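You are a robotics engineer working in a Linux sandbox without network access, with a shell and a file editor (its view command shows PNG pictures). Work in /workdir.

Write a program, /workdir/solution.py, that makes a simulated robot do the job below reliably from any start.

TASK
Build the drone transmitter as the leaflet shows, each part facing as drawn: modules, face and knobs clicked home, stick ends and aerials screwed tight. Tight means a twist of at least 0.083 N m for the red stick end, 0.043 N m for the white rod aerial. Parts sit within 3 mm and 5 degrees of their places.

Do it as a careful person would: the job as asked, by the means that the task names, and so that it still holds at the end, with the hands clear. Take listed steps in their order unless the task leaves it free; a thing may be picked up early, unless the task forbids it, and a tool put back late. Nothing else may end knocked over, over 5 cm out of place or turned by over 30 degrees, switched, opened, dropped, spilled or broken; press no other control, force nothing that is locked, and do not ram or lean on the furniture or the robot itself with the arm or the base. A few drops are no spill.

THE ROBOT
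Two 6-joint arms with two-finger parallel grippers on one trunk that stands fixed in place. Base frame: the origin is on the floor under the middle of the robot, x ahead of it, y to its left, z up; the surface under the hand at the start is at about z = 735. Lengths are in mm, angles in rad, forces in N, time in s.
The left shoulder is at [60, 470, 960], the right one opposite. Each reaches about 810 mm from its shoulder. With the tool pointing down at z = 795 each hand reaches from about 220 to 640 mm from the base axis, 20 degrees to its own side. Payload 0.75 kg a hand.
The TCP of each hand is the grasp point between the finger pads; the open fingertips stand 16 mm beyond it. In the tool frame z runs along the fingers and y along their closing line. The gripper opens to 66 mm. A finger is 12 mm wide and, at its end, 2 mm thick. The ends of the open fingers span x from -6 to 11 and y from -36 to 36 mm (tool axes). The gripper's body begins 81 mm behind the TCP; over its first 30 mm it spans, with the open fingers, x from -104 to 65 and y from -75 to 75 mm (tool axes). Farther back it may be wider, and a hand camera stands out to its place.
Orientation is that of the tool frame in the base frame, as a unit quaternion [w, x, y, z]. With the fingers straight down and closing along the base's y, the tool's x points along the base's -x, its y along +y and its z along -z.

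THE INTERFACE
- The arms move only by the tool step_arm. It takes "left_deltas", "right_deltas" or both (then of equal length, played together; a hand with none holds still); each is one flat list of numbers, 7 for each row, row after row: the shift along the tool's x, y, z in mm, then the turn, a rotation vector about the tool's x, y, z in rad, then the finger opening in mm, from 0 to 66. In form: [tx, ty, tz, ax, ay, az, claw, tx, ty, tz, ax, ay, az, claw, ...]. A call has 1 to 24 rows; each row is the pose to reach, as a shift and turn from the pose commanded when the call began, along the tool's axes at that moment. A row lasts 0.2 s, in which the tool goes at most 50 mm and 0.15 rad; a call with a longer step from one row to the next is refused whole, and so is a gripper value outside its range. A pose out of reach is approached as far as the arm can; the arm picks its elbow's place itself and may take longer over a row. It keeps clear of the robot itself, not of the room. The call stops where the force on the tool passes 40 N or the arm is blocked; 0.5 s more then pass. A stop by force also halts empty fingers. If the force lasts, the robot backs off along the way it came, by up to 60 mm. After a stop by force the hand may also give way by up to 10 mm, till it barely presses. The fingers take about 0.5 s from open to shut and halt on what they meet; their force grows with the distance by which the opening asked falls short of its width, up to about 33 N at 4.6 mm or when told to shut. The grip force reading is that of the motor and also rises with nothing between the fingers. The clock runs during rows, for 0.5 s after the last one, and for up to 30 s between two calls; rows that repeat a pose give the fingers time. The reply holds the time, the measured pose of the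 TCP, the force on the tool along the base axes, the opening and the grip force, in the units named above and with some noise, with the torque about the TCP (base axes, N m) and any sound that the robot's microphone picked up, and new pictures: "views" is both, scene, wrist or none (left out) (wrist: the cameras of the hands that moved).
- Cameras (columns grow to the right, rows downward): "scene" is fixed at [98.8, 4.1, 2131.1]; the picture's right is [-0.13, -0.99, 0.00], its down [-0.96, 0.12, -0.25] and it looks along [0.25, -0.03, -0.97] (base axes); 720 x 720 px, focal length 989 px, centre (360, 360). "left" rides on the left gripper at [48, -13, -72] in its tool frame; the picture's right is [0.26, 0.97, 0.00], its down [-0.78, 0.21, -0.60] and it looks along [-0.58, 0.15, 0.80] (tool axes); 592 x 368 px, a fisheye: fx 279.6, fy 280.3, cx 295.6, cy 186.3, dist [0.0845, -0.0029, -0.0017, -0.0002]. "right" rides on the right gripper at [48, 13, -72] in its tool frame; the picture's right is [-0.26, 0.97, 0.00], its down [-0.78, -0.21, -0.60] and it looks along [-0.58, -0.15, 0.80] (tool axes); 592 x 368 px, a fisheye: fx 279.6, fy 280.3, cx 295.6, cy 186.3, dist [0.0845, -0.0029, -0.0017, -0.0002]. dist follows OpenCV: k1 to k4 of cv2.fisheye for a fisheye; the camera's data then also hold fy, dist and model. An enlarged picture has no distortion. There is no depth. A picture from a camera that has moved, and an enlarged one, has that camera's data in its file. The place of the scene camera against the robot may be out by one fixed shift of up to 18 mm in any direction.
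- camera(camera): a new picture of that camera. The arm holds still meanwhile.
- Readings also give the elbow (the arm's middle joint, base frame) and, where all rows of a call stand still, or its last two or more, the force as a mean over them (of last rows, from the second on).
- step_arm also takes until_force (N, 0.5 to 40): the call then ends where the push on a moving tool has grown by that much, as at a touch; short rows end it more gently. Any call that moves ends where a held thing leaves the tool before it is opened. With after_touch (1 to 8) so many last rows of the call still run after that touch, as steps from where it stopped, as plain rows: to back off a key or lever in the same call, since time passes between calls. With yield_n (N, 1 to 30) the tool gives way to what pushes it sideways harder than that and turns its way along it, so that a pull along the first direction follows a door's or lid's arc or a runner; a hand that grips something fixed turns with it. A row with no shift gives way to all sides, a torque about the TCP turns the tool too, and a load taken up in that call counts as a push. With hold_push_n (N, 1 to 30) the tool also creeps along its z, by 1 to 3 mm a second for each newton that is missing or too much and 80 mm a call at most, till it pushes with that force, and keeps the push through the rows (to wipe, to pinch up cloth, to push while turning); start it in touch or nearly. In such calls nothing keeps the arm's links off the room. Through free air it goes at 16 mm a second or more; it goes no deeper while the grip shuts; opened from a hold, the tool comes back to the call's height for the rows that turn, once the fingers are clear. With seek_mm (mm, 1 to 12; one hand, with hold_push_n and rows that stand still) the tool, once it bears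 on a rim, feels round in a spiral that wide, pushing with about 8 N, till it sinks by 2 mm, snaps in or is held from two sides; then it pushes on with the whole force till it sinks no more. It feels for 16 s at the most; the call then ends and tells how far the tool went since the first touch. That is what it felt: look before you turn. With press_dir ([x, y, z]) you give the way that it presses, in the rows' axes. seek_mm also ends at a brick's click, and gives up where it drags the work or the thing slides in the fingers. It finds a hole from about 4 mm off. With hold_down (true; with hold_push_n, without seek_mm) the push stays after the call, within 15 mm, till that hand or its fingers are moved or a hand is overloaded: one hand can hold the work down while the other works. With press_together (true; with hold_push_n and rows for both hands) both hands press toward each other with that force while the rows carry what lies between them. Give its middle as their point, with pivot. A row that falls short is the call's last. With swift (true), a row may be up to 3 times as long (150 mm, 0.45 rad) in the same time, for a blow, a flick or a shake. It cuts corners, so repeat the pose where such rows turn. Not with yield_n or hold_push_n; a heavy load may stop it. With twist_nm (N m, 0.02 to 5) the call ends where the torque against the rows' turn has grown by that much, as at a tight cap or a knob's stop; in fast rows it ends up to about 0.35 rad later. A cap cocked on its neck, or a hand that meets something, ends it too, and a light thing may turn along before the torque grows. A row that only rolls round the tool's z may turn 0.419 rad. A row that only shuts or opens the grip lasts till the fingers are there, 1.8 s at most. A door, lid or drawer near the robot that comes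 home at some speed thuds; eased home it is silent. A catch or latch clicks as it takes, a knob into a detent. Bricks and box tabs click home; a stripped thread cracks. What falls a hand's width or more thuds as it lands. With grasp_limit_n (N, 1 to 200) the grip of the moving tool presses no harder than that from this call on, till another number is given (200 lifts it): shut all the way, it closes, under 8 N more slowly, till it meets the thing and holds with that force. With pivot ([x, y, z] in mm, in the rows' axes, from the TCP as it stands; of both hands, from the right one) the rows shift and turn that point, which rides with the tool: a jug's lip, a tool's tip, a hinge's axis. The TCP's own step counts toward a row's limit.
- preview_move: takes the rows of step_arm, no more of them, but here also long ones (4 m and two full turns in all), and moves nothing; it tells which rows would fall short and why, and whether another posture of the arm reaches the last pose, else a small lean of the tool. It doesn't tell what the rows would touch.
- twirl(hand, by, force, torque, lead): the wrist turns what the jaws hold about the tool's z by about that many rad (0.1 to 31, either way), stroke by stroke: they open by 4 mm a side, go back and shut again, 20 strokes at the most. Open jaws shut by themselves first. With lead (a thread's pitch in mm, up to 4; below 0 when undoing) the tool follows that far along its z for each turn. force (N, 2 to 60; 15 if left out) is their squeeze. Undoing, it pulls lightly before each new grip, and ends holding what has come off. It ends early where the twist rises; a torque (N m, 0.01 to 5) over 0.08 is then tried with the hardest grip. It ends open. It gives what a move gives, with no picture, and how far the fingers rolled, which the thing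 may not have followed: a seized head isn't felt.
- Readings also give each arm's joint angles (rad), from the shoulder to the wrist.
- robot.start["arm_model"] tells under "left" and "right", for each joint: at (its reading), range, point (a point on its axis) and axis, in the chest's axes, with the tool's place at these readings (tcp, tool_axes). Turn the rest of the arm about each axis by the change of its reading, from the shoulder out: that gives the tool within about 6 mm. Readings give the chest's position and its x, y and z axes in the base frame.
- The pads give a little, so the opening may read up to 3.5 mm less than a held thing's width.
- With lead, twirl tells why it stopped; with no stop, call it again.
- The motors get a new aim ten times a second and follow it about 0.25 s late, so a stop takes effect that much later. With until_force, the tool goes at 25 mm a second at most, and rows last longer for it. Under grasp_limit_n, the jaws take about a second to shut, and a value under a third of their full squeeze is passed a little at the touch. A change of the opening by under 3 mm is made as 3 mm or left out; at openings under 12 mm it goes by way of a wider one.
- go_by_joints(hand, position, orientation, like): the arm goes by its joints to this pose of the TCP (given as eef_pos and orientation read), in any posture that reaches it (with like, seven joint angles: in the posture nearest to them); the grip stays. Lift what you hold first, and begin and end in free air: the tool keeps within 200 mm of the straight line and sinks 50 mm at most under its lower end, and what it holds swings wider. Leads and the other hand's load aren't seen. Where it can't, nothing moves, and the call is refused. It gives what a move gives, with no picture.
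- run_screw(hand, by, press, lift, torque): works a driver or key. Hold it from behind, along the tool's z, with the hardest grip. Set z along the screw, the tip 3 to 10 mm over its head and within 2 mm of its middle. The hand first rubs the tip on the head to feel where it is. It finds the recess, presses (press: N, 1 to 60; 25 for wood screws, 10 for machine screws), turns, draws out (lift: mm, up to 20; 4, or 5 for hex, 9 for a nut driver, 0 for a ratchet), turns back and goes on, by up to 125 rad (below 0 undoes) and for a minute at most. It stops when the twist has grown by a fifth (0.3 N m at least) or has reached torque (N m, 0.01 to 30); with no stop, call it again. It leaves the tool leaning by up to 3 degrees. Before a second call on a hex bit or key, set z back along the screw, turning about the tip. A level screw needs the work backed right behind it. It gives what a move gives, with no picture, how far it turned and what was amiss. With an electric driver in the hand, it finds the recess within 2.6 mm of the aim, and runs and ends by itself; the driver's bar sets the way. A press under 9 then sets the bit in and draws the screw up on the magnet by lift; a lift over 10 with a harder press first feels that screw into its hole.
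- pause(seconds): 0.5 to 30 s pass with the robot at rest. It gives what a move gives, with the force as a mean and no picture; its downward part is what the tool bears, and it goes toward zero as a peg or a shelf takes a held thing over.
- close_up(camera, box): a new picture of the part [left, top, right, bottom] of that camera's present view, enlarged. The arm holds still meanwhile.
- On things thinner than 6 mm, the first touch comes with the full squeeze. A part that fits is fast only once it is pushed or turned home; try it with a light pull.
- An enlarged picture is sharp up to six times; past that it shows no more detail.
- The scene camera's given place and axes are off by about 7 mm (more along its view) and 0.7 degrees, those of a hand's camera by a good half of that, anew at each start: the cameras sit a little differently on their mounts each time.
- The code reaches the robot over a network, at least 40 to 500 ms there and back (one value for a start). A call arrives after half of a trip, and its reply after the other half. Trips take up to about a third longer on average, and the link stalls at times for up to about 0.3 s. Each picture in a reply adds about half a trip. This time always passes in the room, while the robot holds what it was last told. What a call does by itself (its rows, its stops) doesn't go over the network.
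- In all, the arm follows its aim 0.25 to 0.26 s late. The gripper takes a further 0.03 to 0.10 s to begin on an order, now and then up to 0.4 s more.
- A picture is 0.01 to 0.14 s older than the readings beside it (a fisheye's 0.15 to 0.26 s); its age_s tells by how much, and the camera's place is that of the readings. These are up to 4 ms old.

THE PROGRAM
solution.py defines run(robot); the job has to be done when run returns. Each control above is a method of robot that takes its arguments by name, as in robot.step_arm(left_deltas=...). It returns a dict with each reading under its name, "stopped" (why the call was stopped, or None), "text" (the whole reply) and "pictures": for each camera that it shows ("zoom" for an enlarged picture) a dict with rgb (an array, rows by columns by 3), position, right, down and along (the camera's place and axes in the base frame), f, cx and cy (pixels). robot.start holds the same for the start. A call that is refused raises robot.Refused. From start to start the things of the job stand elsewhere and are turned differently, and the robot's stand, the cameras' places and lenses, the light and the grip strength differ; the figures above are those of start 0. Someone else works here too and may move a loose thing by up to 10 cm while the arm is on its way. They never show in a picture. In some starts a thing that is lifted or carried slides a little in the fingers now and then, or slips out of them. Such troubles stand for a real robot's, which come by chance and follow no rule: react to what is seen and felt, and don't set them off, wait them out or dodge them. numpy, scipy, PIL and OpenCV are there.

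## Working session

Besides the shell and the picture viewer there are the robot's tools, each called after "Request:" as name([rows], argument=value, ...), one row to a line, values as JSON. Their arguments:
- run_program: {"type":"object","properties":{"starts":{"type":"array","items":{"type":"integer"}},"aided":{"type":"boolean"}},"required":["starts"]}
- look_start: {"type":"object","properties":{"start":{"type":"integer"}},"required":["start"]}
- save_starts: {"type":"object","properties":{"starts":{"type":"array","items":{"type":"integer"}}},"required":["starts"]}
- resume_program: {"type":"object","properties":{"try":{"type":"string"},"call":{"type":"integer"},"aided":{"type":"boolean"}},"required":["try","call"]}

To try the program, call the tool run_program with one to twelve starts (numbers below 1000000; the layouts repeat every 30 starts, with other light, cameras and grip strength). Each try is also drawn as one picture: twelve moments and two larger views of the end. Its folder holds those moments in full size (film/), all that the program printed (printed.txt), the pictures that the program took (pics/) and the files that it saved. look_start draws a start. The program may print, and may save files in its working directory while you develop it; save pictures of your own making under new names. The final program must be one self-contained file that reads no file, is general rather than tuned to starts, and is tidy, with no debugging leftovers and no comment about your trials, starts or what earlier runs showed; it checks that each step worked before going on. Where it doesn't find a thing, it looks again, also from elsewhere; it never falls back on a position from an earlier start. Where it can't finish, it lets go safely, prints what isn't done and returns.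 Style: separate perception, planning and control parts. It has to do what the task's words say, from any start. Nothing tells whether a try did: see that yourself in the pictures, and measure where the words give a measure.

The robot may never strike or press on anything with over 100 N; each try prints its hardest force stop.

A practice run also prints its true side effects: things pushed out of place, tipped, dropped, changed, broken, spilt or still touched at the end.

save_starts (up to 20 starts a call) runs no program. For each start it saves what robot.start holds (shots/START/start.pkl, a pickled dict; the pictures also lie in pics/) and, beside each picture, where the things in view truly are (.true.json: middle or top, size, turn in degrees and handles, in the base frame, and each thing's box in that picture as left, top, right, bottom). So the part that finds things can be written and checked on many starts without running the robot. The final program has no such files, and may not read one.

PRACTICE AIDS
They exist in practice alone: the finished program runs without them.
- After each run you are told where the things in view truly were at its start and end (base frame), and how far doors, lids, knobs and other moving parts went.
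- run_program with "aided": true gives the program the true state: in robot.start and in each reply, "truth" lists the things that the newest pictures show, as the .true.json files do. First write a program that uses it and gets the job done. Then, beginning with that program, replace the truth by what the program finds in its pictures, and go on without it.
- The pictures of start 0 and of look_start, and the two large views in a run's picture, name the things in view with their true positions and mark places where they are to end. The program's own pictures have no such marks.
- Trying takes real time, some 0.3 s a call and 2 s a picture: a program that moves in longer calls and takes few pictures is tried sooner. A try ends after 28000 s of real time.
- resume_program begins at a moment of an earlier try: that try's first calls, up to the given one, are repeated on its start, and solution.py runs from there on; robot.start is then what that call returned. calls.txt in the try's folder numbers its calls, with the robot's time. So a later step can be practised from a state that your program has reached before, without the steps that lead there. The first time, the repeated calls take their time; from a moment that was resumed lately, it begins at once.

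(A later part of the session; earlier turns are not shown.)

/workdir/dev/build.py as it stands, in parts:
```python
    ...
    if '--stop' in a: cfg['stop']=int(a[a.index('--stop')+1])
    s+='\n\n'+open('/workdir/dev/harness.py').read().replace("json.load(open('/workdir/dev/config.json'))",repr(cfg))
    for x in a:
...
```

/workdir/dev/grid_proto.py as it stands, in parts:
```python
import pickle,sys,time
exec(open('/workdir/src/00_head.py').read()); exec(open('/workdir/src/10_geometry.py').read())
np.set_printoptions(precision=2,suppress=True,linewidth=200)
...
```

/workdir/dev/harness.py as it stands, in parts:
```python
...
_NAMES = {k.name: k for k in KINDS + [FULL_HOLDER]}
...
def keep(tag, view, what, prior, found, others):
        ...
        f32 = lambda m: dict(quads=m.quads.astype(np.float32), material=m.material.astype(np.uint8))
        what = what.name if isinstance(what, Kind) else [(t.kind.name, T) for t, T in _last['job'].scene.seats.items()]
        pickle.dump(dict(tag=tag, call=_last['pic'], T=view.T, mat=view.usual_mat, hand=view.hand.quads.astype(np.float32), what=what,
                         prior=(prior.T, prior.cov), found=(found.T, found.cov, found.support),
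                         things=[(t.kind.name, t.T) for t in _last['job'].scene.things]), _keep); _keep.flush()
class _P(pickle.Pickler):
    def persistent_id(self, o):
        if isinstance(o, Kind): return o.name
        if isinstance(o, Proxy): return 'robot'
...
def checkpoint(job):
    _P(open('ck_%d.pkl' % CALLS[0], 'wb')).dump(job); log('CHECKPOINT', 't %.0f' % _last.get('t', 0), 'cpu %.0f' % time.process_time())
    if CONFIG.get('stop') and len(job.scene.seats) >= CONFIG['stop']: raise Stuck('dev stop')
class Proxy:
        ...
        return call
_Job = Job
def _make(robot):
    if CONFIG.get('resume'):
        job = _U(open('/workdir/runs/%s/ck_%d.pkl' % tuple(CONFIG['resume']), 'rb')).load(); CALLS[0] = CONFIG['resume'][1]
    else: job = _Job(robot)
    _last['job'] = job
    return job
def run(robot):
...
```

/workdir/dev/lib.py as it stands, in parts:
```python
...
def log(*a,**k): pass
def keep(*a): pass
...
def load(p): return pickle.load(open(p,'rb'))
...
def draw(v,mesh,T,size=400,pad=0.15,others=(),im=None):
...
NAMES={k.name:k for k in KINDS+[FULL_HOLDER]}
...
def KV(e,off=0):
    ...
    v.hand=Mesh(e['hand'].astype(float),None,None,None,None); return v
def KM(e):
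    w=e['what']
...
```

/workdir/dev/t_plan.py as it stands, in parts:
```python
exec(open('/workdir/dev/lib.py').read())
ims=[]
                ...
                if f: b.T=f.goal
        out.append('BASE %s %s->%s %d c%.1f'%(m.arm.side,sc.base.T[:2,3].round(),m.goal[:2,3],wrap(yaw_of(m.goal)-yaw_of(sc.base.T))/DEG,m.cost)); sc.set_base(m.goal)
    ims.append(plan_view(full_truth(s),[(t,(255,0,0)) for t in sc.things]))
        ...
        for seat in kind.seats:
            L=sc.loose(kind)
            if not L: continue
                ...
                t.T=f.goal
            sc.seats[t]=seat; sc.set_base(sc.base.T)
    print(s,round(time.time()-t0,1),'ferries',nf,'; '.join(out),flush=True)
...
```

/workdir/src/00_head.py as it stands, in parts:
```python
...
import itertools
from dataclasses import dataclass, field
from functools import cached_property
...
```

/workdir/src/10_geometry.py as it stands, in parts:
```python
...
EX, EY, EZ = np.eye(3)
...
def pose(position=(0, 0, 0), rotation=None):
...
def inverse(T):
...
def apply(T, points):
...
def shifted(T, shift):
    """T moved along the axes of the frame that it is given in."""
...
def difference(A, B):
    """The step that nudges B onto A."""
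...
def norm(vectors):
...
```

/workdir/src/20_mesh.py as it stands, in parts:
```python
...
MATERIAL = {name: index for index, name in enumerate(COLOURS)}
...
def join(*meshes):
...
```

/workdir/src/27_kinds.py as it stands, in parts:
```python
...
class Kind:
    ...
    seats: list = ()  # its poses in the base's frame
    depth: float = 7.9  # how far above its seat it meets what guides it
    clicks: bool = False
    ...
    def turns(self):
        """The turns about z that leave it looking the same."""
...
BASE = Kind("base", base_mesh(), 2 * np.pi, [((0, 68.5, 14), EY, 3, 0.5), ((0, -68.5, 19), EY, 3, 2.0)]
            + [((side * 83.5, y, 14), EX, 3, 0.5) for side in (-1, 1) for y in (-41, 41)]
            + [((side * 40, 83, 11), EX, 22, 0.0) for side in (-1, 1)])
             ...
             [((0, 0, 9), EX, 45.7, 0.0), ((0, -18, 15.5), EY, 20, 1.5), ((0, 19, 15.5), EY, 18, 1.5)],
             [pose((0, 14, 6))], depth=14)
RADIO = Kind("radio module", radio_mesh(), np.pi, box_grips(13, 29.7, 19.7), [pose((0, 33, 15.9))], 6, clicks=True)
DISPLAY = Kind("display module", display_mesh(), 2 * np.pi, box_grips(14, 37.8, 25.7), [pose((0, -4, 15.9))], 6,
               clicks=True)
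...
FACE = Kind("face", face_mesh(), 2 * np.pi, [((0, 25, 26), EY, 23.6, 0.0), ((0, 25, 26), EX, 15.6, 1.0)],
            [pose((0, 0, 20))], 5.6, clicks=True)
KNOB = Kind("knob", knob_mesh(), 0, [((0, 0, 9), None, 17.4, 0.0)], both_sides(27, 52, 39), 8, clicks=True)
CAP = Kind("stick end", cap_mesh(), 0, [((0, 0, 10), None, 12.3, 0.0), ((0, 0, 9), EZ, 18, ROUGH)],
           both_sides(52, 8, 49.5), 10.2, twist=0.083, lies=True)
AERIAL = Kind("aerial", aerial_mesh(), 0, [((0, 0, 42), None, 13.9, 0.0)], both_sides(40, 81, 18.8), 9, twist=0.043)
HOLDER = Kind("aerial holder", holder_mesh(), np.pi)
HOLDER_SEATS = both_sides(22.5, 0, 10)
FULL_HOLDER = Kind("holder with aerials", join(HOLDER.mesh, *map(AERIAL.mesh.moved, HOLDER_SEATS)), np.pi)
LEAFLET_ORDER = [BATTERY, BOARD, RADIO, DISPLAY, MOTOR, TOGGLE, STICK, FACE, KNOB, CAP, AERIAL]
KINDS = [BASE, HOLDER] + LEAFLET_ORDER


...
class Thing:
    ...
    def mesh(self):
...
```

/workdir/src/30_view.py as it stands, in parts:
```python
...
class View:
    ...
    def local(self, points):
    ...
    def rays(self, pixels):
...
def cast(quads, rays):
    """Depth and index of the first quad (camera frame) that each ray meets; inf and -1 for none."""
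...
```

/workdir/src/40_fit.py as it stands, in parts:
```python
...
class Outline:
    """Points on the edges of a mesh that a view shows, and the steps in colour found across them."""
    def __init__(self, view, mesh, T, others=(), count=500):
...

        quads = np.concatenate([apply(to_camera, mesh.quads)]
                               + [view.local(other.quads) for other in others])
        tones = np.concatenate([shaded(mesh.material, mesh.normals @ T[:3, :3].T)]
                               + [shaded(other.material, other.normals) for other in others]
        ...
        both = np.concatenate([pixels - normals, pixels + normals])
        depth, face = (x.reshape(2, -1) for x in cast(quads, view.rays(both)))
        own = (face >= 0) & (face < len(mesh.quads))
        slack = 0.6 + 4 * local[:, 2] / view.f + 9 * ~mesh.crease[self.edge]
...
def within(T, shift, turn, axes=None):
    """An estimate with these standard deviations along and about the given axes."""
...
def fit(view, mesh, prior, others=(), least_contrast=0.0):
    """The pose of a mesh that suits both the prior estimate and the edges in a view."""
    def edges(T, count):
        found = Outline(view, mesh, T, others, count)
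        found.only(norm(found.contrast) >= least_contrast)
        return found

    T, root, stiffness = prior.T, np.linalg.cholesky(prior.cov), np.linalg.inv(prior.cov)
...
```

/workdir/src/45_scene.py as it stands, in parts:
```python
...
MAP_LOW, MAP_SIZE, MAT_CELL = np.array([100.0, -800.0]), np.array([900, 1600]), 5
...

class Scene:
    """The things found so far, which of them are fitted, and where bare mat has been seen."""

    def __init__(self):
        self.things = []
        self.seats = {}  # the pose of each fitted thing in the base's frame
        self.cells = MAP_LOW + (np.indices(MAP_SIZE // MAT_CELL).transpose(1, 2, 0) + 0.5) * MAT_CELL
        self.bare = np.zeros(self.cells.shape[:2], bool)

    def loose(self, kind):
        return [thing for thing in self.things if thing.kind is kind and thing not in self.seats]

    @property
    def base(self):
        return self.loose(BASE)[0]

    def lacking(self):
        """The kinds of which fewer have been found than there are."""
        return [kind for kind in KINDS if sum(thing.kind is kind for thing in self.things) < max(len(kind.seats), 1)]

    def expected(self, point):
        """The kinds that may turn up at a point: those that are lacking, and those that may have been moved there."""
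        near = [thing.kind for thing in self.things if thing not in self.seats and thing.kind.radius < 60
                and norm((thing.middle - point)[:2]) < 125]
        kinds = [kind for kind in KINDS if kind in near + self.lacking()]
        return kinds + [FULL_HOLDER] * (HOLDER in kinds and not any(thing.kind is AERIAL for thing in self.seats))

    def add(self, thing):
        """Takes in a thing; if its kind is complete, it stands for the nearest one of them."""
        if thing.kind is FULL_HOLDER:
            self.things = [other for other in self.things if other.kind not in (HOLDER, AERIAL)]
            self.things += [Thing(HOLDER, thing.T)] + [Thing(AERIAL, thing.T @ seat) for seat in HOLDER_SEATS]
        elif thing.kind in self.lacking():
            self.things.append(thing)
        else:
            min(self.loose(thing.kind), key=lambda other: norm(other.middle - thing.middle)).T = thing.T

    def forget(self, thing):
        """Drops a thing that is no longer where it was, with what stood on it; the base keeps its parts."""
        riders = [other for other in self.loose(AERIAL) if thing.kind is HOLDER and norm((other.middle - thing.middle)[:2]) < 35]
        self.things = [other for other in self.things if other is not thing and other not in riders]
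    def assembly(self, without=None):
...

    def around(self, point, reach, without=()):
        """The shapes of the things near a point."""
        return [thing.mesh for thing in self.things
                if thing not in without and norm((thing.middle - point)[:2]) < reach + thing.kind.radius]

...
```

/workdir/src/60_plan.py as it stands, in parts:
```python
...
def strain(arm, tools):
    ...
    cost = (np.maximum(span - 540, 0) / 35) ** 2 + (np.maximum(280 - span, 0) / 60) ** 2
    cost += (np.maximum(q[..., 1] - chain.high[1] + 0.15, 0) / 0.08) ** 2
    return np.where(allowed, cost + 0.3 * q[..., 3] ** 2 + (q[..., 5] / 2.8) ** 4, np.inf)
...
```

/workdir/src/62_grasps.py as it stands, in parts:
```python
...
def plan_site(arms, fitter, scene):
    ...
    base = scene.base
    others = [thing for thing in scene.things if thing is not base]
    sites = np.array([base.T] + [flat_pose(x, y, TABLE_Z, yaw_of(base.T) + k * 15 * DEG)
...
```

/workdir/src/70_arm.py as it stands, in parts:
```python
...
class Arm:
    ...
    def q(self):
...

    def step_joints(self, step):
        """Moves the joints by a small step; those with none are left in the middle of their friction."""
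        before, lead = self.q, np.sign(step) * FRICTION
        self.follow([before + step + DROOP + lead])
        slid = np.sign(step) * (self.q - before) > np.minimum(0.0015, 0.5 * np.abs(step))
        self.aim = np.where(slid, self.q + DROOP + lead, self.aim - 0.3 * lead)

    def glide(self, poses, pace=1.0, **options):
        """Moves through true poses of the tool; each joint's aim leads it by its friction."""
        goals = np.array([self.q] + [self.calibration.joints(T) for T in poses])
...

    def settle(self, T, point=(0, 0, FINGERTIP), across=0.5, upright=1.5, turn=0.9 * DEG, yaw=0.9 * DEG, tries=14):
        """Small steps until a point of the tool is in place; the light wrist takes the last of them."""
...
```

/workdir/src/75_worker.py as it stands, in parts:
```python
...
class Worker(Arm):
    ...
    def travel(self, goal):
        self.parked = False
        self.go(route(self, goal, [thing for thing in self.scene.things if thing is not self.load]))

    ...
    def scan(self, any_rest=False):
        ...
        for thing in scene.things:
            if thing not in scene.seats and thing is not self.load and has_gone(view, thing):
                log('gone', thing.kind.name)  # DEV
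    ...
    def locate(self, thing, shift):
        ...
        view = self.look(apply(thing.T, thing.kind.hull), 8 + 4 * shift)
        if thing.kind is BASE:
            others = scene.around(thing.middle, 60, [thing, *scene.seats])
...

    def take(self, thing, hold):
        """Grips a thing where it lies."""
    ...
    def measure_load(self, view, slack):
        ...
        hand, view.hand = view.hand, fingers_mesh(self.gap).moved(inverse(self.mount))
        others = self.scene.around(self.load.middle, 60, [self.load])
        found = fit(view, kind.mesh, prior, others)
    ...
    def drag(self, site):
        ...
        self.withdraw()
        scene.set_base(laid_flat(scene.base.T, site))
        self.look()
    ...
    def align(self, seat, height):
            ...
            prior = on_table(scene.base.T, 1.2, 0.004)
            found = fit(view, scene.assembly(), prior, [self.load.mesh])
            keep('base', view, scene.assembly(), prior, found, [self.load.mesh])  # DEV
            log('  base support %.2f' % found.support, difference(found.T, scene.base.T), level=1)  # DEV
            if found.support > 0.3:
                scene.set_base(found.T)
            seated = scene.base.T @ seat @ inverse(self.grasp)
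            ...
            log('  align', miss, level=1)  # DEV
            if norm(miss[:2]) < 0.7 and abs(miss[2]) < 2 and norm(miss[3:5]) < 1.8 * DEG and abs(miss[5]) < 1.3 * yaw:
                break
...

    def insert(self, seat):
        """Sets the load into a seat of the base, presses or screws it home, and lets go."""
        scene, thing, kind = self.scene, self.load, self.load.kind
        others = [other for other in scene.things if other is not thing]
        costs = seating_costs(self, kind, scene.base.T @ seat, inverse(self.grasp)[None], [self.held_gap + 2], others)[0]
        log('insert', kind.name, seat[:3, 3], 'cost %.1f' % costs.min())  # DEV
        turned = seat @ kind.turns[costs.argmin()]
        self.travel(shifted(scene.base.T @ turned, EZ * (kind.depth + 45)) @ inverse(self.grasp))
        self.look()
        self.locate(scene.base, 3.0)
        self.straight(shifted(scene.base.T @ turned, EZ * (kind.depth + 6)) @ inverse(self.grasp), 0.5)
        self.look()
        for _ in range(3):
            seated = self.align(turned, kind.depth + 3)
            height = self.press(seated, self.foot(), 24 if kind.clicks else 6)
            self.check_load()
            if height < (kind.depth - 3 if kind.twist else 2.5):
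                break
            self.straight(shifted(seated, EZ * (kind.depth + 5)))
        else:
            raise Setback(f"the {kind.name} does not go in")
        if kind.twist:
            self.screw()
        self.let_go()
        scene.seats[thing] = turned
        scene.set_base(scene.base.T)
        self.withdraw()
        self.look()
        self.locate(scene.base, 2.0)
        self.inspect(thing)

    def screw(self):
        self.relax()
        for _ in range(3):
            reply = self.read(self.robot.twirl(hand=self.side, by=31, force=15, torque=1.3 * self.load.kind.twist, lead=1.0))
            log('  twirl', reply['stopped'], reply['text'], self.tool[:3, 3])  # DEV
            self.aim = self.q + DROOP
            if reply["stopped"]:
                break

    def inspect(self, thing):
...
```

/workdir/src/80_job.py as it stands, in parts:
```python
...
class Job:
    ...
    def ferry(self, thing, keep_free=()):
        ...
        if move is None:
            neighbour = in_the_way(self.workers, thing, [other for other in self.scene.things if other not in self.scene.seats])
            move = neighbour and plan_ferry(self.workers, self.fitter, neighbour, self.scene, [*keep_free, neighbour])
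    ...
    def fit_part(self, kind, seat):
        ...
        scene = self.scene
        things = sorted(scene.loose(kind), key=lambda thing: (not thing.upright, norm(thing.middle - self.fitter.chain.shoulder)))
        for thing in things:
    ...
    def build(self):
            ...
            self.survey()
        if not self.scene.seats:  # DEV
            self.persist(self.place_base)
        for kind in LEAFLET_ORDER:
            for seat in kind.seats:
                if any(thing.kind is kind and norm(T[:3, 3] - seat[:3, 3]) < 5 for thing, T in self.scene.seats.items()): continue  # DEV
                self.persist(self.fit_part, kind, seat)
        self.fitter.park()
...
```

```bash
cd /workdir; python3 - <<'E'
def edit(p,*pairs):
    s=open(p).read()
    for a,b in pairs:
        assert a in s,(p,a); s=s.replace(a,b)
    open(p,'w').write(s)
def between(p,a,b,new):
    s=open(p).read(); i=s.index(a); j=s.index(b,i) if b else len(s); open(p,'w').write(s[:i]+new+s[j:])
import inspect
open('/workdir/dev/ed.py','w').write('''def edit(p,*pairs):
    p='/workdir/'+p; s=open(p).read()
    for a,b in pairs:
        assert a in s,(p,a); s=s.replace(a,b)
    open(p,'w').write(s)
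def between(p,a,b,new):
    p='/workdir/'+p; s=open(p).read(); i=s.index(a); j=s.index(b,i) if b else len(s); open(p,'w').write(s[:i]+new+s[j:])
''')
edit('src/00_head.py',("import dataclass, field","import dataclass, replace"))
between('src/45_scene.py','class Scene:','    def around','''class Scene:
    """The things found so far, the parts that have become one with the base, and where bare mat has been seen."""

    def __init__(self):
        self.things = []
        self.assembly, self.fitted = BASE, []
        self.cells = MAP_LOW + (np.indices(MAP_SIZE // MAT_CELL).transpose(1, 2, 0) + 0.5) * MAT_CELL
        self.bare = np.zeros(self.cells.shape[:2], bool)

    def all_of(self, kind):
        return [thing for thing in self.things if thing.kind is kind]

    def besides(self, *things):
        return [thing for thing in self.things if thing not in things]

    @property
    def base(self):
        return self.all_of(self.assembly)[0]

    def lacking(self):
        """The kinds of which fewer have been found than there are."""
        return [kind for kind in (self.assembly, HOLDER, *LEAFLET_ORDER)
                if len(self.all_of(kind)) + self.fitted.count(kind) < max(len(kind.seats), 1)]

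    def expected(self, point):
        """The kinds that may turn up at a point: those that are lacking, and those that may have been moved there."""
        near = [thing.kind for thing in self.things if thing.kind.radius < 60 and norm((thing.middle - point)[:2]) < 125]
        kinds = list(dict.fromkeys(self.lacking() + near))
        return kinds + [FULL_HOLDER] * (HOLDER in kinds and AERIAL not in self.fitted)

    def add(self, thing):
        """Takes in a thing; if its kind is complete, it stands for the nearest one of them."""
        if thing.kind is FULL_HOLDER:
            self.things = self.besides(*self.all_of(HOLDER), *self.all_of(AERIAL))
            self.things += [Thing(HOLDER, thing.T)] + [Thing(AERIAL, thing.T @ seat) for seat in HOLDER_SEATS]
        elif thing.kind in self.lacking():
            self.things.append(thing)
        else:
            min(self.all_of(thing.kind), key=lambda other: norm(other.middle - thing.middle)).T = thing.T

    def forget(self, thing):
        """Drops a thing that is no longer where it was, with what stood on it."""
        riders = [other for other in self.all_of(AERIAL)
                  if thing.kind is HOLDER and norm((other.middle - thing.middle)[:2]) < 35]
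        self.things = self.besides(thing, *riders)

    def join_to_base(self, thing, seat):
        base = self.base
        base.kind = self.assembly = replace(base.kind, mesh=join(base.kind.mesh, thing.kind.mesh.moved(seat)))
        self.things.remove(thing)
        self.fitted.append(thing.kind)

''')
edit('src/45_scene.py',('''    def around(self, point, reach, without=()):''','''    def around(self, point, reach, without=None):'''),("if thing not in without and","if thing is not without and"))
edit('src/27_kinds.py',("KINDS = [BASE, HOLDER] + LEAFLET_ORDER\n","KINDS = [BASE, HOLDER] + LEAFLET_ORDER  # DEV\n"),
 ("    depth: float = 7.9  # how far above its seat it meets what guides it","    gates: tuple = (7.9,)  # how far above its seat it meets the things that guide it"),
 ("depth=14)","(14,))"),("[pose((0, 33, 15.9))], 6,","[pose((0, 33, 15.9))], (6,),"),("[pose((0, -4, 15.9))], 6,","[pose((0, -4, 15.9))], (6,),"),
 ("[pose((0, 0, 20))], 5.6,","[pose((0, 0, 20))], (23, 6.5),"),("39), 8,","39), (8,),"),("49.5), 10.2,","49.5), (10.2,),"),("18.8), 9,","18.8), (9,),"))
edit('src/40_fit.py',('''        quads = np.concatenate([apply(to_camera, mesh.quads)]
                               + [view.local(other.quads) for other in others])
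''','''        quads = np.concatenate([apply(to_camera, mesh.quads)] + [view.local(other.quads) for other in others])
        holes = np.concatenate([np.zeros(len(mesh.quads), bool)]
                               + [other.material == MATERIAL["open"] for other in others] + [[False]])
'''),('''        depth, face = (x.reshape(2, -1) for x in cast(quads, view.rays(both)))
''','''        depth, face = cast(quads, view.rays(both))
        through = holes[face]
        depth[through], face[through] = cast(quads[:len(mesh.quads)], view.rays(both[through]))
        depth, face = depth.reshape(2, -1), face.reshape(2, -1)
'''),('''        found = Outline(view, mesh, T, others, count)
''','''        found = Outline(view, mesh, T, others, count)
        if len(found.points) < count / 3:
            found = Outline(view, mesh, T, others, 6 * count)
'''))
edit('src/60_plan.py',('''    cost += (np.maximum(q[..., 1]''','''    cost += (np.maximum(0.75 - q[..., 4], 0) / 0.25) ** 2
    cost += (np.maximum(q[..., 1]'''))
between('src/70_arm.py','    def step_joints','    def glide','''    def step_joints(self, step):
        """Moves the joints by a small step; those with none are left in the middle of their friction."""
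        before, lead = self.q, np.sign(step) * FRICTION
        self.follow([before + step + DROOP + lead])
        moved = self.q - before
        doubt = self.q + DROOP + np.sign(moved) * FRICTION - self.aim
        self.aim = self.aim + np.where(np.abs(moved) > 0.002, 0.5 * doubt, -0.3 * lead)

''')
edit('src/70_arm.py',("across=0.5,","across=0.6,"))
edit('src/62_grasps.py',("others = [other for other in scene.things if other is not thing]","others = scene.besides(thing)"),("others = [thing for thing in scene.things if thing is not base]","others = scene.besides(base)"))
edit('src/75_worker.py',("[thing for thing in self.scene.things if thing is not self.load]","self.scene.besides(self.load)"),
 ("if thing not in scene.seats and thing is not self.load and","if thing is not self.load and"),("self.load.middle, 60, [self.load])","self.load.middle, 60, self.load)"),
 ("        scene.set_base(laid_flat(scene.base.T, site))","        scene.base.T = laid_flat(scene.base.T, site)"),
 ("found = fit(view, scene.assembly(), prior, [self.load.mesh])","found = fit(view, scene.assembly.mesh, prior, [self.load.mesh])"),
 ("keep('base', view, scene.assembly(), prior, found, [self.load.mesh])","keep('base', view, scene.assembly, prior, found, [self.load.mesh])"),
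 ("                scene.set_base(found.T)","                scene.base.T = found.T"),
 ("if norm(miss[:2]) < 0.7 and","if norm(miss[:2]) < 0.8 and"))
between('src/75_worker.py','        if thing.kind is BASE:','    def take','''        others = scene.around(thing.middle, 60, thing)
        if thing.kind is scene.assembly:
            prior = on_table(thing.T, shift, shift / 150)
            found = fit(view, thing.kind.mesh, prior, others)
            log('  base support %.2f' % found.support, difference(found.T, thing.T), level=1)  # DEV
            keep('base', view, thing.kind, prior, found, others)  # DEV
            T = found.T if found.support > 0.3 else None
        else:
            T = refind(view, thing, others, shift)
            log('  locate', thing.kind.name, T is not None and difference(T, thing.T), level=1)  # DEV
        if T is None:
            scene.forget(thing)
            raise Setback(f"the {thing.kind.name} is not where it was")
        thing.T = T

''')
between('src/75_worker.py','    def insert',None,'''    def insert(self, seat):
        """Sets the load into a seat of the base, presses or screws it home, and lets go."""
        scene, base, thing, kind = self.scene, self.scene.base, self.load, self.load.kind
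        costs = seating_costs(self, kind, base.T @ seat, inverse(self.grasp)[None], [self.held_gap + 2], scene.besides(thing))
        log('insert', kind.name, seat[:3, 3], 'cost %.1f' % costs.min())  # DEV
        seat = seat @ kind.turns[costs.argmin()]

        def tool(height):
            return shifted(base.T @ seat, EZ * height) @ inverse(self.grasp)

        self.travel(tool(kind.gates[-1] + 45))
        self.look()
        self.locate(base, 3.0)
        for gate in kind.gates:
            self.straight(tool(gate + 5), 0.5)
            self.look()
            self.align(seat, gate + 3)
        for _ in range(3):
            height = self.press(tool(0), self.foot(), 24 if kind.clicks else 6)
            self.check_load()
            if height < (gate - 3 if kind.twist else 2.5):
                break
            self.straight(tool(gate + 5))
            self.align(seat, gate + 3)
        else:
            raise Setback(f"the {kind.name} does not go in")
        if kind.twist:
            self.screw()
        self.let_go()
        self.withdraw()
        self.look()
        self.inspect(thing, seat)
        scene.join_to_base(thing, seat)

    def screw(self):
        self.relax()
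        for _ in range(3):
            reply = self.read(self.robot.twirl(hand=self.side, by=31, force=15, torque=1.3 * self.load.kind.twist, lead=1.0))
            log('  twirl', reply['stopped'], self.tool[:3, 3], self.q[5], self.gap)  # DEV
            self.aim = self.q + DROOP
            if reply["stopped"]:
                break

    def inspect(self, thing, seat):
        """How far a fitted thing is from its seat."""
        base = self.scene.base
        thing.T = base.T @ seat
        view = self.look(apply(thing.T, thing.kind.hull), 50)
        first = fit(view, base.kind.mesh, on_table(base.T, 1.5, 0.006), [thing.mesh])
        base.T = first.T
        prior = within(base.T @ seat, [1, 1, 2.5], [0.02, 0.02, 0.02 * bool(thing.kind.period)])
        found = fit(view, thing.kind.mesh, prior, [base.mesh])
        keep('inspect', view, thing.kind, prior, found, [base.mesh])  # DEV
        log('inspect', thing.kind.name, 'support %.2f %.2f' % (first.support, found.support), difference(inverse(base.T) @ found.T, seat))  # DEV
''')
edit('src/80_job.py',("[other for other in self.scene.things if other not in self.scene.seats]","self.scene.things"),("scene.loose(kind)","scene.all_of(kind)"),("if not self.scene.seats:","if not self.scene.fitted:"),
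 ("for seat in kind.seats:\n                if any(thing.kind is kind and norm(T[:3, 3] - seat[:3, 3]) < 5 for thing, T in self.scene.seats.items()): continue  # DEV\n","for seat in kind.seats[self.scene.fitted.count(kind):]:\n"))
edit('dev/harness.py',("what = what.name if isinstance(what, Kind) else [(t.kind.name, T) for t, T in _last['job'].scene.seats.items()]","what = what.name"),
 ("things=[","seats=list(SEATS), things=["),("if isinstance(o, Kind): return o.name","if isinstance(o, Kind) and o is _NAMES[o.name]: return o.name"),("len(job.scene.seats)","len(job.scene.fitted)"),
 ("_Job = Job\n","""_Job = Job
SEATS = []; _join = Scene.join_to_base
def _j(self, thing, seat): SEATS.append((thing.kind.name, seat)); self.seats_dev = list(SEATS); _join(self, thing, seat)
Scene.join_to_base = _j
"""),("    _last['job'] = job\n","    _last['job'] = job; SEATS[:] = getattr(job.scene, 'seats_dev', [])\n"))
between('dev/lib.py','def KM(e):',None,'''def KK(name,e): return NAMES[name] if name!='base' else replace(BASE,mesh=join(BASE.mesh,*[NAMES[n].mesh.moved(T) for n,T in e['seats']]))
def KM(e): return KK(e['what'],e).mesh
def KO(e):
    c=e['prior'][0][:3,3]; T=[(n,T) for n,T in e['things'] if norm(T[:2,3]-c[:2])<200]
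    same=[x for x in T if x[0]==e['what']]; me=min(same,key=lambda x:norm(x[1][:3,3]-c)) if same else None
    return [KK(n,e).mesh.moved(t) for n,t in T if me is None or t is not me[1] or norm(t[:3,3]-c)>15]
def KD(e,size=400,pad=.15): return draw(KV(e),KM(e),e['found'][0],size,pad,KO(e))
''')
edit('dev/t_plan.py',("sc.set_base(m.goal)","sc.base.T=m.goal"),("sc.loose(kind)","sc.all_of(kind)"),("sc.seats[t]=seat; sc.set_base(sc.base.T)","sc.join_to_base(t,seat)"))
E
python3 dev/build.py; python3 dev/t_plan.py 1 | cut -c1-200
```

```text
2306 lines {}
1 5.9 ferries 9 BASE right [ 519. -124.]->[ 420. -180.] 14 c3.6; maxd 527; stick end ferry0 r 10.3; stick end ferry1 r 2.7
```

Request:
run_program(starts=[1])

```text
start 1: the program ran to its end; ended at 1964 s after 1261 calls; force stops 0; side effects: none; picture: runs/016_start1/film.png
truly, at the start (base frame, mm): grey transmitter base middle [513.0, -116.0, 749.0], turned 38.0 degrees; green transmitter board middle [543.0, 370.0, 743.0], turned -74.0 degrees; teal transmitter battery middle [365.0, 193.0, 747.0], turned -105.0 degrees; control stick unit middle [510.0, 98.0, 762.0], turned -161.0 degrees; orange toggle switch unit middle [323.0, 54.0, 761.0], turned -162.0 degrees; silver vibration motor middle [423.0, 354.0, 748.0], turned -155.0 degrees; control stick unit middle [614.0, 57.0, 762.0], turned -167.0 degrees; orange toggle switch unit middle [328.0, -86.0, 761.0], turned 97.0 degrees; silver vibration motor middle [450.0, 46.0, 748.0], turned 32.0 degrees; blue display module middle [642.0, 240.0, 744.0], turned 129.0 degrees; silver radio module middle [345.0, 4.0, 744.0], turned -174.0 degrees; cream transmitter face middle [532.0, -380.0, 751.0], turned 103.0 degrees; red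 stick end middle [371.0, 40.0, 741.0], turned -25.0 degrees; yellow-topped knob middle [394.0, -301.0, 742.0], turned -176.0 degrees; white rod aerial middle [379.0, -373.0, 793.0], turned -121.0 degrees; red stick end middle [304.0, -171.0, 741.0], turned 172.0 degrees
truly, at the end (base frame, mm): grey transmitter base middle [419.0, -218.0, 749.0], turned 40.0 degrees; teal transmitter battery middle [456.0, -261.0, 753.0], turned 40.0 degrees; control stick unit middle [381.0, -253.0, 768.0], turned -140.0 degrees; orange toggle switch unit middle [436.0, -150.0, 767.0], turned -140.0 degrees; silver vibration motor middle [496.0, -222.0, 754.0], turned -158.0 degrees; control stick unit middle [460.0, -186.0, 768.0], turned 40.0 degrees; orange toggle switch unit middle [350.0, -223.0, 767.0], turned 40.0 degrees; silver vibration motor middle [411.0, -294.0, 754.0], turned -78.0 degrees; blue display module middle [428.0, -229.0, 760.0], turned 40.0 degrees; silver radio module middle [404.0, -201.0, 761.0], turned -140.0 degrees; cream transmitter face middle [426.0, -226.0, 772.0], turned 40.0 degrees; red stick end middle [460.0, -186.0, 795.0], turned 28.0 degrees; yellow-topped knob middle [372.0, -203.0, 782.0], turned -116.0 degrees; white rod aerial middle [404.0, -138.0, 806.0], turned -169.0 degrees; red stick end middle [381.0, -253.0, 795.0], turned 164.0 degrees; yellow-topped knob middle [413.0, -168.0, 782.0], turned 155.0 degrees
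built
```

```bash
cd /workdir; dev/lg 016_start1 0 | grep -v CHECK | grep -E 'inspect|SETB|REPLY|twirl|END|stick end|aerial' | cut -c1-260 | head -80
```

```text
206 inspect battery support 0.71 0.79 [0.5 -0.7 0.1 | -1.7 -0.9 0.2]
294 inspect board support 0.69 0.68 [0.4 0.2 -0.2 | 0.0 -0.2 -0.0]
347 inspect radio module support 0.55 0.78 [-0.0 0.4 2.2 | 0.1 -0.7 0.1]
429 REPLY step_arm None ['heard: snap']
436 inspect display module support 0.61 0.69 [-0.3 0.0 0.2 | -0.5 -0.4 0.4]
479 inspect motor support 0.66 0.64 [0.2 0.7 1.0 | -0.8 0.4 0.0]
568 inspect motor support 0.68 0.69 [-0.5 0.3 0.9 | -0.1 0.1 0.0]
607 inspect toggle switch support 0.60 0.60 [-0.2 0.3 0.9 | 0.3 0.4 -0.0]
652 inspect toggle switch support 0.67 0.68 [-0.2 -0.7 1.9 | 0.8 0.5 -0.1]
742 inspect stick unit support 0.54 0.75 [0.2 0.3 2.0 | 0.1 0.2 0.1]
830 inspect stick unit support 0.55 0.68 [0.3 0.2 1.7 | 0.1 -0.2 -0.1]
873 REPLY step_arm None ['heard: snap']
882 inspect face support 0.61 0.68 [-0.3 -0.1 -0.1 | 0.1 0.1 -0.3]
917 REPLY step_arm None ['heard: snap']
927 inspect knob support 0.49 0.70 [-0.1 0.1 -0.2 | 0.7 1.0 0.0]
959 REPLY step_arm None ['heard: snap']
969 inspect knob support 0.52 0.78 [-0.1 0.1 -1.2 | 0.5 1.3 0.0]
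969 take right stick end [309.0 -171.1 740.3] lean 10 cost 0.1
984 leave stick end [327.0 -125.3 741.1] 0.00
1001 take right stick end [322.8 -118.2 741.6] lean 40 cost 1.4
1021 leave stick end [362.5 -57.5 735.0] 1.00
1040 take right stick end [361.7 -59.3 743.1] lean 0 cost 0.0
1059 insert stick end [-52.0 8.0 49.5] cost 0.0
1079 REPLY twirl None ['fingers rolled: 6.562', 'strokes: 5']
1079   twirl None [387.3 -252.1 795.1] 2.17 65.50
1080 REPLY twirl None ['fingers rolled: 7.889', 'strokes: 6']
1080   twirl None [387.3 -254.0 795.6] 2.88 66.00
1081 REPLY twirl None ['fingers rolled: 9.25', 'strokes: 4']
1081   twirl None [382.4 -260.8 796.9] 2.78 66.00
1087 inspect stick end support 0.54 0.47 [0.1 0.3 1.4 | 0.8 0.3 0.0]
1089 take left stick end [376.0 40.0 740.6] lean 40 cost 3.8
1113 leave stick end [362.5 -37.5 735.0] 1.00
1132 take right stick end [363.4 -38.5 743.6] lean 0 cost 0.0
1146 insert stick end [52.0 8.0 49.5] cost 0.0
1163 REPLY twirl None ['fingers rolled: 9.093', 'strokes: 8']
1163   twirl None [466.7 -186.9 805.1] 2.87 19.60
1164 REPLY twirl None ['fingers rolled: 6.109', 'strokes: 6']
1164   twirl None [466.9 -187.2 805.0] 2.66 39.70
1165 REPLY twirl the twist at the wrist rose to the torque asked for ['fingers rolled: 9.844', 'strokes: 7']
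1165   twirl the twist at the wrist rose to the torque asked for [466.4 -187.2 807.0] 2.16 19.70
1171 inspect stick end support 0.50 0.43 [-0.4 -0.1 -0.8 | -0.5 0.0 0.0]
1171 take right aerial [361.5 -411.5 793.3] lean 0 cost 0.2
1188 insert aerial [-40.0 81.0 18.8] cost 0.0
1208 REPLY twirl the twist at the wrist rose to the torque asked for ['fingers rolled: 0.471', 'strokes: 2']
1208   twirl the twist at the wrist rose to the torque asked for [349.7 -189.9 812.7] 0.54 21.40
1214 inspect aerial support 0.55 0.53 [0.0 -0.4 4.8 | 0.3 -0.2 0.0]
1214 take right aerial [384.6 -372.9 793.3] lean 0 cost 0.1
1227 insert aerial [40.0 81.0 18.8] cost 0.0
1253 REPLY twirl the twist at the wrist rose to the torque asked for ['fingers rolled: 8.081', 'strokes: 7']
1253   twirl the twist at the wrist rose to the torque asked for [410.1 -137.8 808.4] 1.83 40.40
1259 inspect aerial support 0.55 0.66 [-0.4 -0.1 4.7 | 0.2 -0.1 0.0]
1261 END t 1964 cpu 26
```

View /workdir/runs/016_start1/film.png

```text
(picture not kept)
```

```bash
cd /workdir && ls -la src dev && wc -l src/*.py
```

```text
dev:
total 1677748
drwxr-xr-x 2 agent agent      4096 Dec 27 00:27 .
drwxr-xr-x 8 agent agent      4096 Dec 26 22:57 ..
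-rw-r--r-- 1 agent agent 104712849 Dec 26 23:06 G_aerial.pkl
-rw-r--r-- 1 agent agent  62652521 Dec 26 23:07 G_base.pkl
-rw-r--r-- 1 agent agent  67910028 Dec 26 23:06 G_battery.pkl
-rw-r--r-- 1 agent agent  62652521 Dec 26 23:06 G_board.pkl
-rw-r--r-- 1 agent agent 135819717 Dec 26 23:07 G_cap.pkl
-rw-r--r-- 1 agent agent 104712849 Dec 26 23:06 G_display.pkl
-rw-r--r-- 1 agent agent  67910028 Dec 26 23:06 G_face.pkl
-rw-r--r-- 1 agent agent 104712849 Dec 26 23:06 G_knob.pkl
-rw-r--r-- 1 agent agent 135819717 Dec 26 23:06 G_motor.pkl
-rw-r--r-- 1 agent agent  67910028 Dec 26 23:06 G_radio.pkl
-rw-r--r-- 1 agent agent  62214102 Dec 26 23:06 G_stick.pkl
-rw-r--r-- 1 agent agent 130562210 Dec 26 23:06 G_toggle.pkl
-rw-r--r-- 1 agent agent       737 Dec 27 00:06 build.py
-rw-r--r-- 1 agent agent    107837 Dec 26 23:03 cal0.pkl
-rw-r--r-- 1 agent agent    107837 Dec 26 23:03 cal5.pkl
-rw-r--r-- 1 agent agent    107835 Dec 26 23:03 cal9.pkl
-rw-r--r-- 1 agent agent      2559 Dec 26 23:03 cal_proto.py
-rw-r--r-- 1 agent agent 259289725 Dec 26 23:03 close.pkl
-rw-r--r-- 1 agent agent  47408421 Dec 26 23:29 colrows.pkl
-rw-r--r-- 1 agent agent      1847 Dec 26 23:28 colstat.py
-rw-r--r-- 1 agent agent       693 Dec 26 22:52 crops.py
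-rw-r--r-- 1 agent agent       296 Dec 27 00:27 ed.py
-rw-r--r-- 1 agent agent      1774 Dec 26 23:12 exp_ctl.py
-rw-r--r-- 1 agent agent      2673 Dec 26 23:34 exp_e0.py
-rw-r--r-- 1 agent agent      1732 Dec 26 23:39 exp_e1.py
-rw-r--r-- 1 agent agent       533 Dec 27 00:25 exp_j.py
-rw-r--r-- 1 agent agent      1287 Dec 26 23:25 exp_survey.py
-rw-r--r-- 1 agent agent      2287 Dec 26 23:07 fingerfit.py
-rw-r--r-- 1 agent agent      4570 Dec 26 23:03 grid_proto.py
-rw-r--r-- 1 agent agent      3481 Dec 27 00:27 harness.py
-rwxr-xr-x 1 agent agent       194 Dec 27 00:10 lg
-rw-r--r-- 1 agent agent      4395 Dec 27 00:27 lib.py
-rw-r--r-- 1 agent agent      1942 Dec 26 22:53 mini.py
-rw-r--r-- 1 agent agent       801 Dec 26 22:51 mont.py
-rw-r--r-- 1 agent agent       785 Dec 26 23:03 prep.py
-rw-r--r-- 1 agent agent      1121 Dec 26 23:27 prep2.py
-rw-r--r-- 1 agent agent      5434 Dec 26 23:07 shapefit.py
-rw-r--r-- 1 agent agent      6207 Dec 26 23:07 shapes_t.py
-rw-r--r-- 1 agent agent      5608 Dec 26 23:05 shapes_t0.py
-rw-r--r-- 1 agent agent       121 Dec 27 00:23 show.py
-rw-r--r-- 1 agent agent      1638 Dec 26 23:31 t_ident.py
-rw-r--r-- 1 agent agent      1927 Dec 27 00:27 t_plan.py
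-rw-r--r-- 1 agent agent 303197854 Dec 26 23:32 zooms.pkl

src:
total 148
drwxr-xr-x 2 agent agent  4096 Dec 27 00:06 .
drwxr-xr-x 8 agent agent  4096 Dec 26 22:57 ..
-rw-r--r-- 1 agent agent   447 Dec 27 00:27 00_head.py
-rw-r--r-- 1 agent agent  1938 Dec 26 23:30 10_geometry.py
-rw-r--r-- 1 agent agent  7664 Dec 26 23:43 15_kinematics.py
-rw-r--r-- 1 agent agent  6238 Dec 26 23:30 20_mesh.py
-rw-r--r-- 1 agent agent  5477 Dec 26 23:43 25_parts.py
-rw-r--r-- 1 agent agent  5595 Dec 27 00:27 27_kinds.py
-rw-r--r-- 1 agent agent  4218 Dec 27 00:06 30_view.py
-rw-r--r-- 1 agent agent  4671 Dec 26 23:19 35_grid.py
-rw-r--r-- 1 agent agent  9001 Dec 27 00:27 40_fit.py
-rw-r--r-- 1 agent agent  3972 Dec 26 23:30 42_colours.py
-rw-r--r-- 1 agent agent  6865 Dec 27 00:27 45_scene.py
-rw-r--r-- 1 agent agent  3905 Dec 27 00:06 47_identify.py
-rw-r--r-- 1 agent agent  6312 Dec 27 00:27 60_plan.py
-rw-r--r-- 1 agent agent 13626 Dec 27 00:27 62_grasps.py
-rw-r--r-- 1 agent agent  9999 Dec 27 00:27 70_arm.py
-rw-r--r-- 1 agent agent 11738 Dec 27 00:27 75_worker.py
-rw-r--r-- 1 agent agent  5855 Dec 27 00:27 80_job.py
    16 src/00_head.py
    83 src/10_geometry.py
   165 src/15_kinematics.py
   136 src/20_mesh.py
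   128 src/25_parts.py
   121 src/27_kinds.py
    95 src/30_view.py
    80 src/35_grid.py
   171 src/40_fit.py
    73 src/42_colours.py
   137 src/45_scene.py
    75 src/47_identify.py
   119 src/60_plan.py
   264 src/62_grasps.py
   182 src/70_arm.py
   257 src/75_worker.py
   142 src/80_job.py
  2244 total
```

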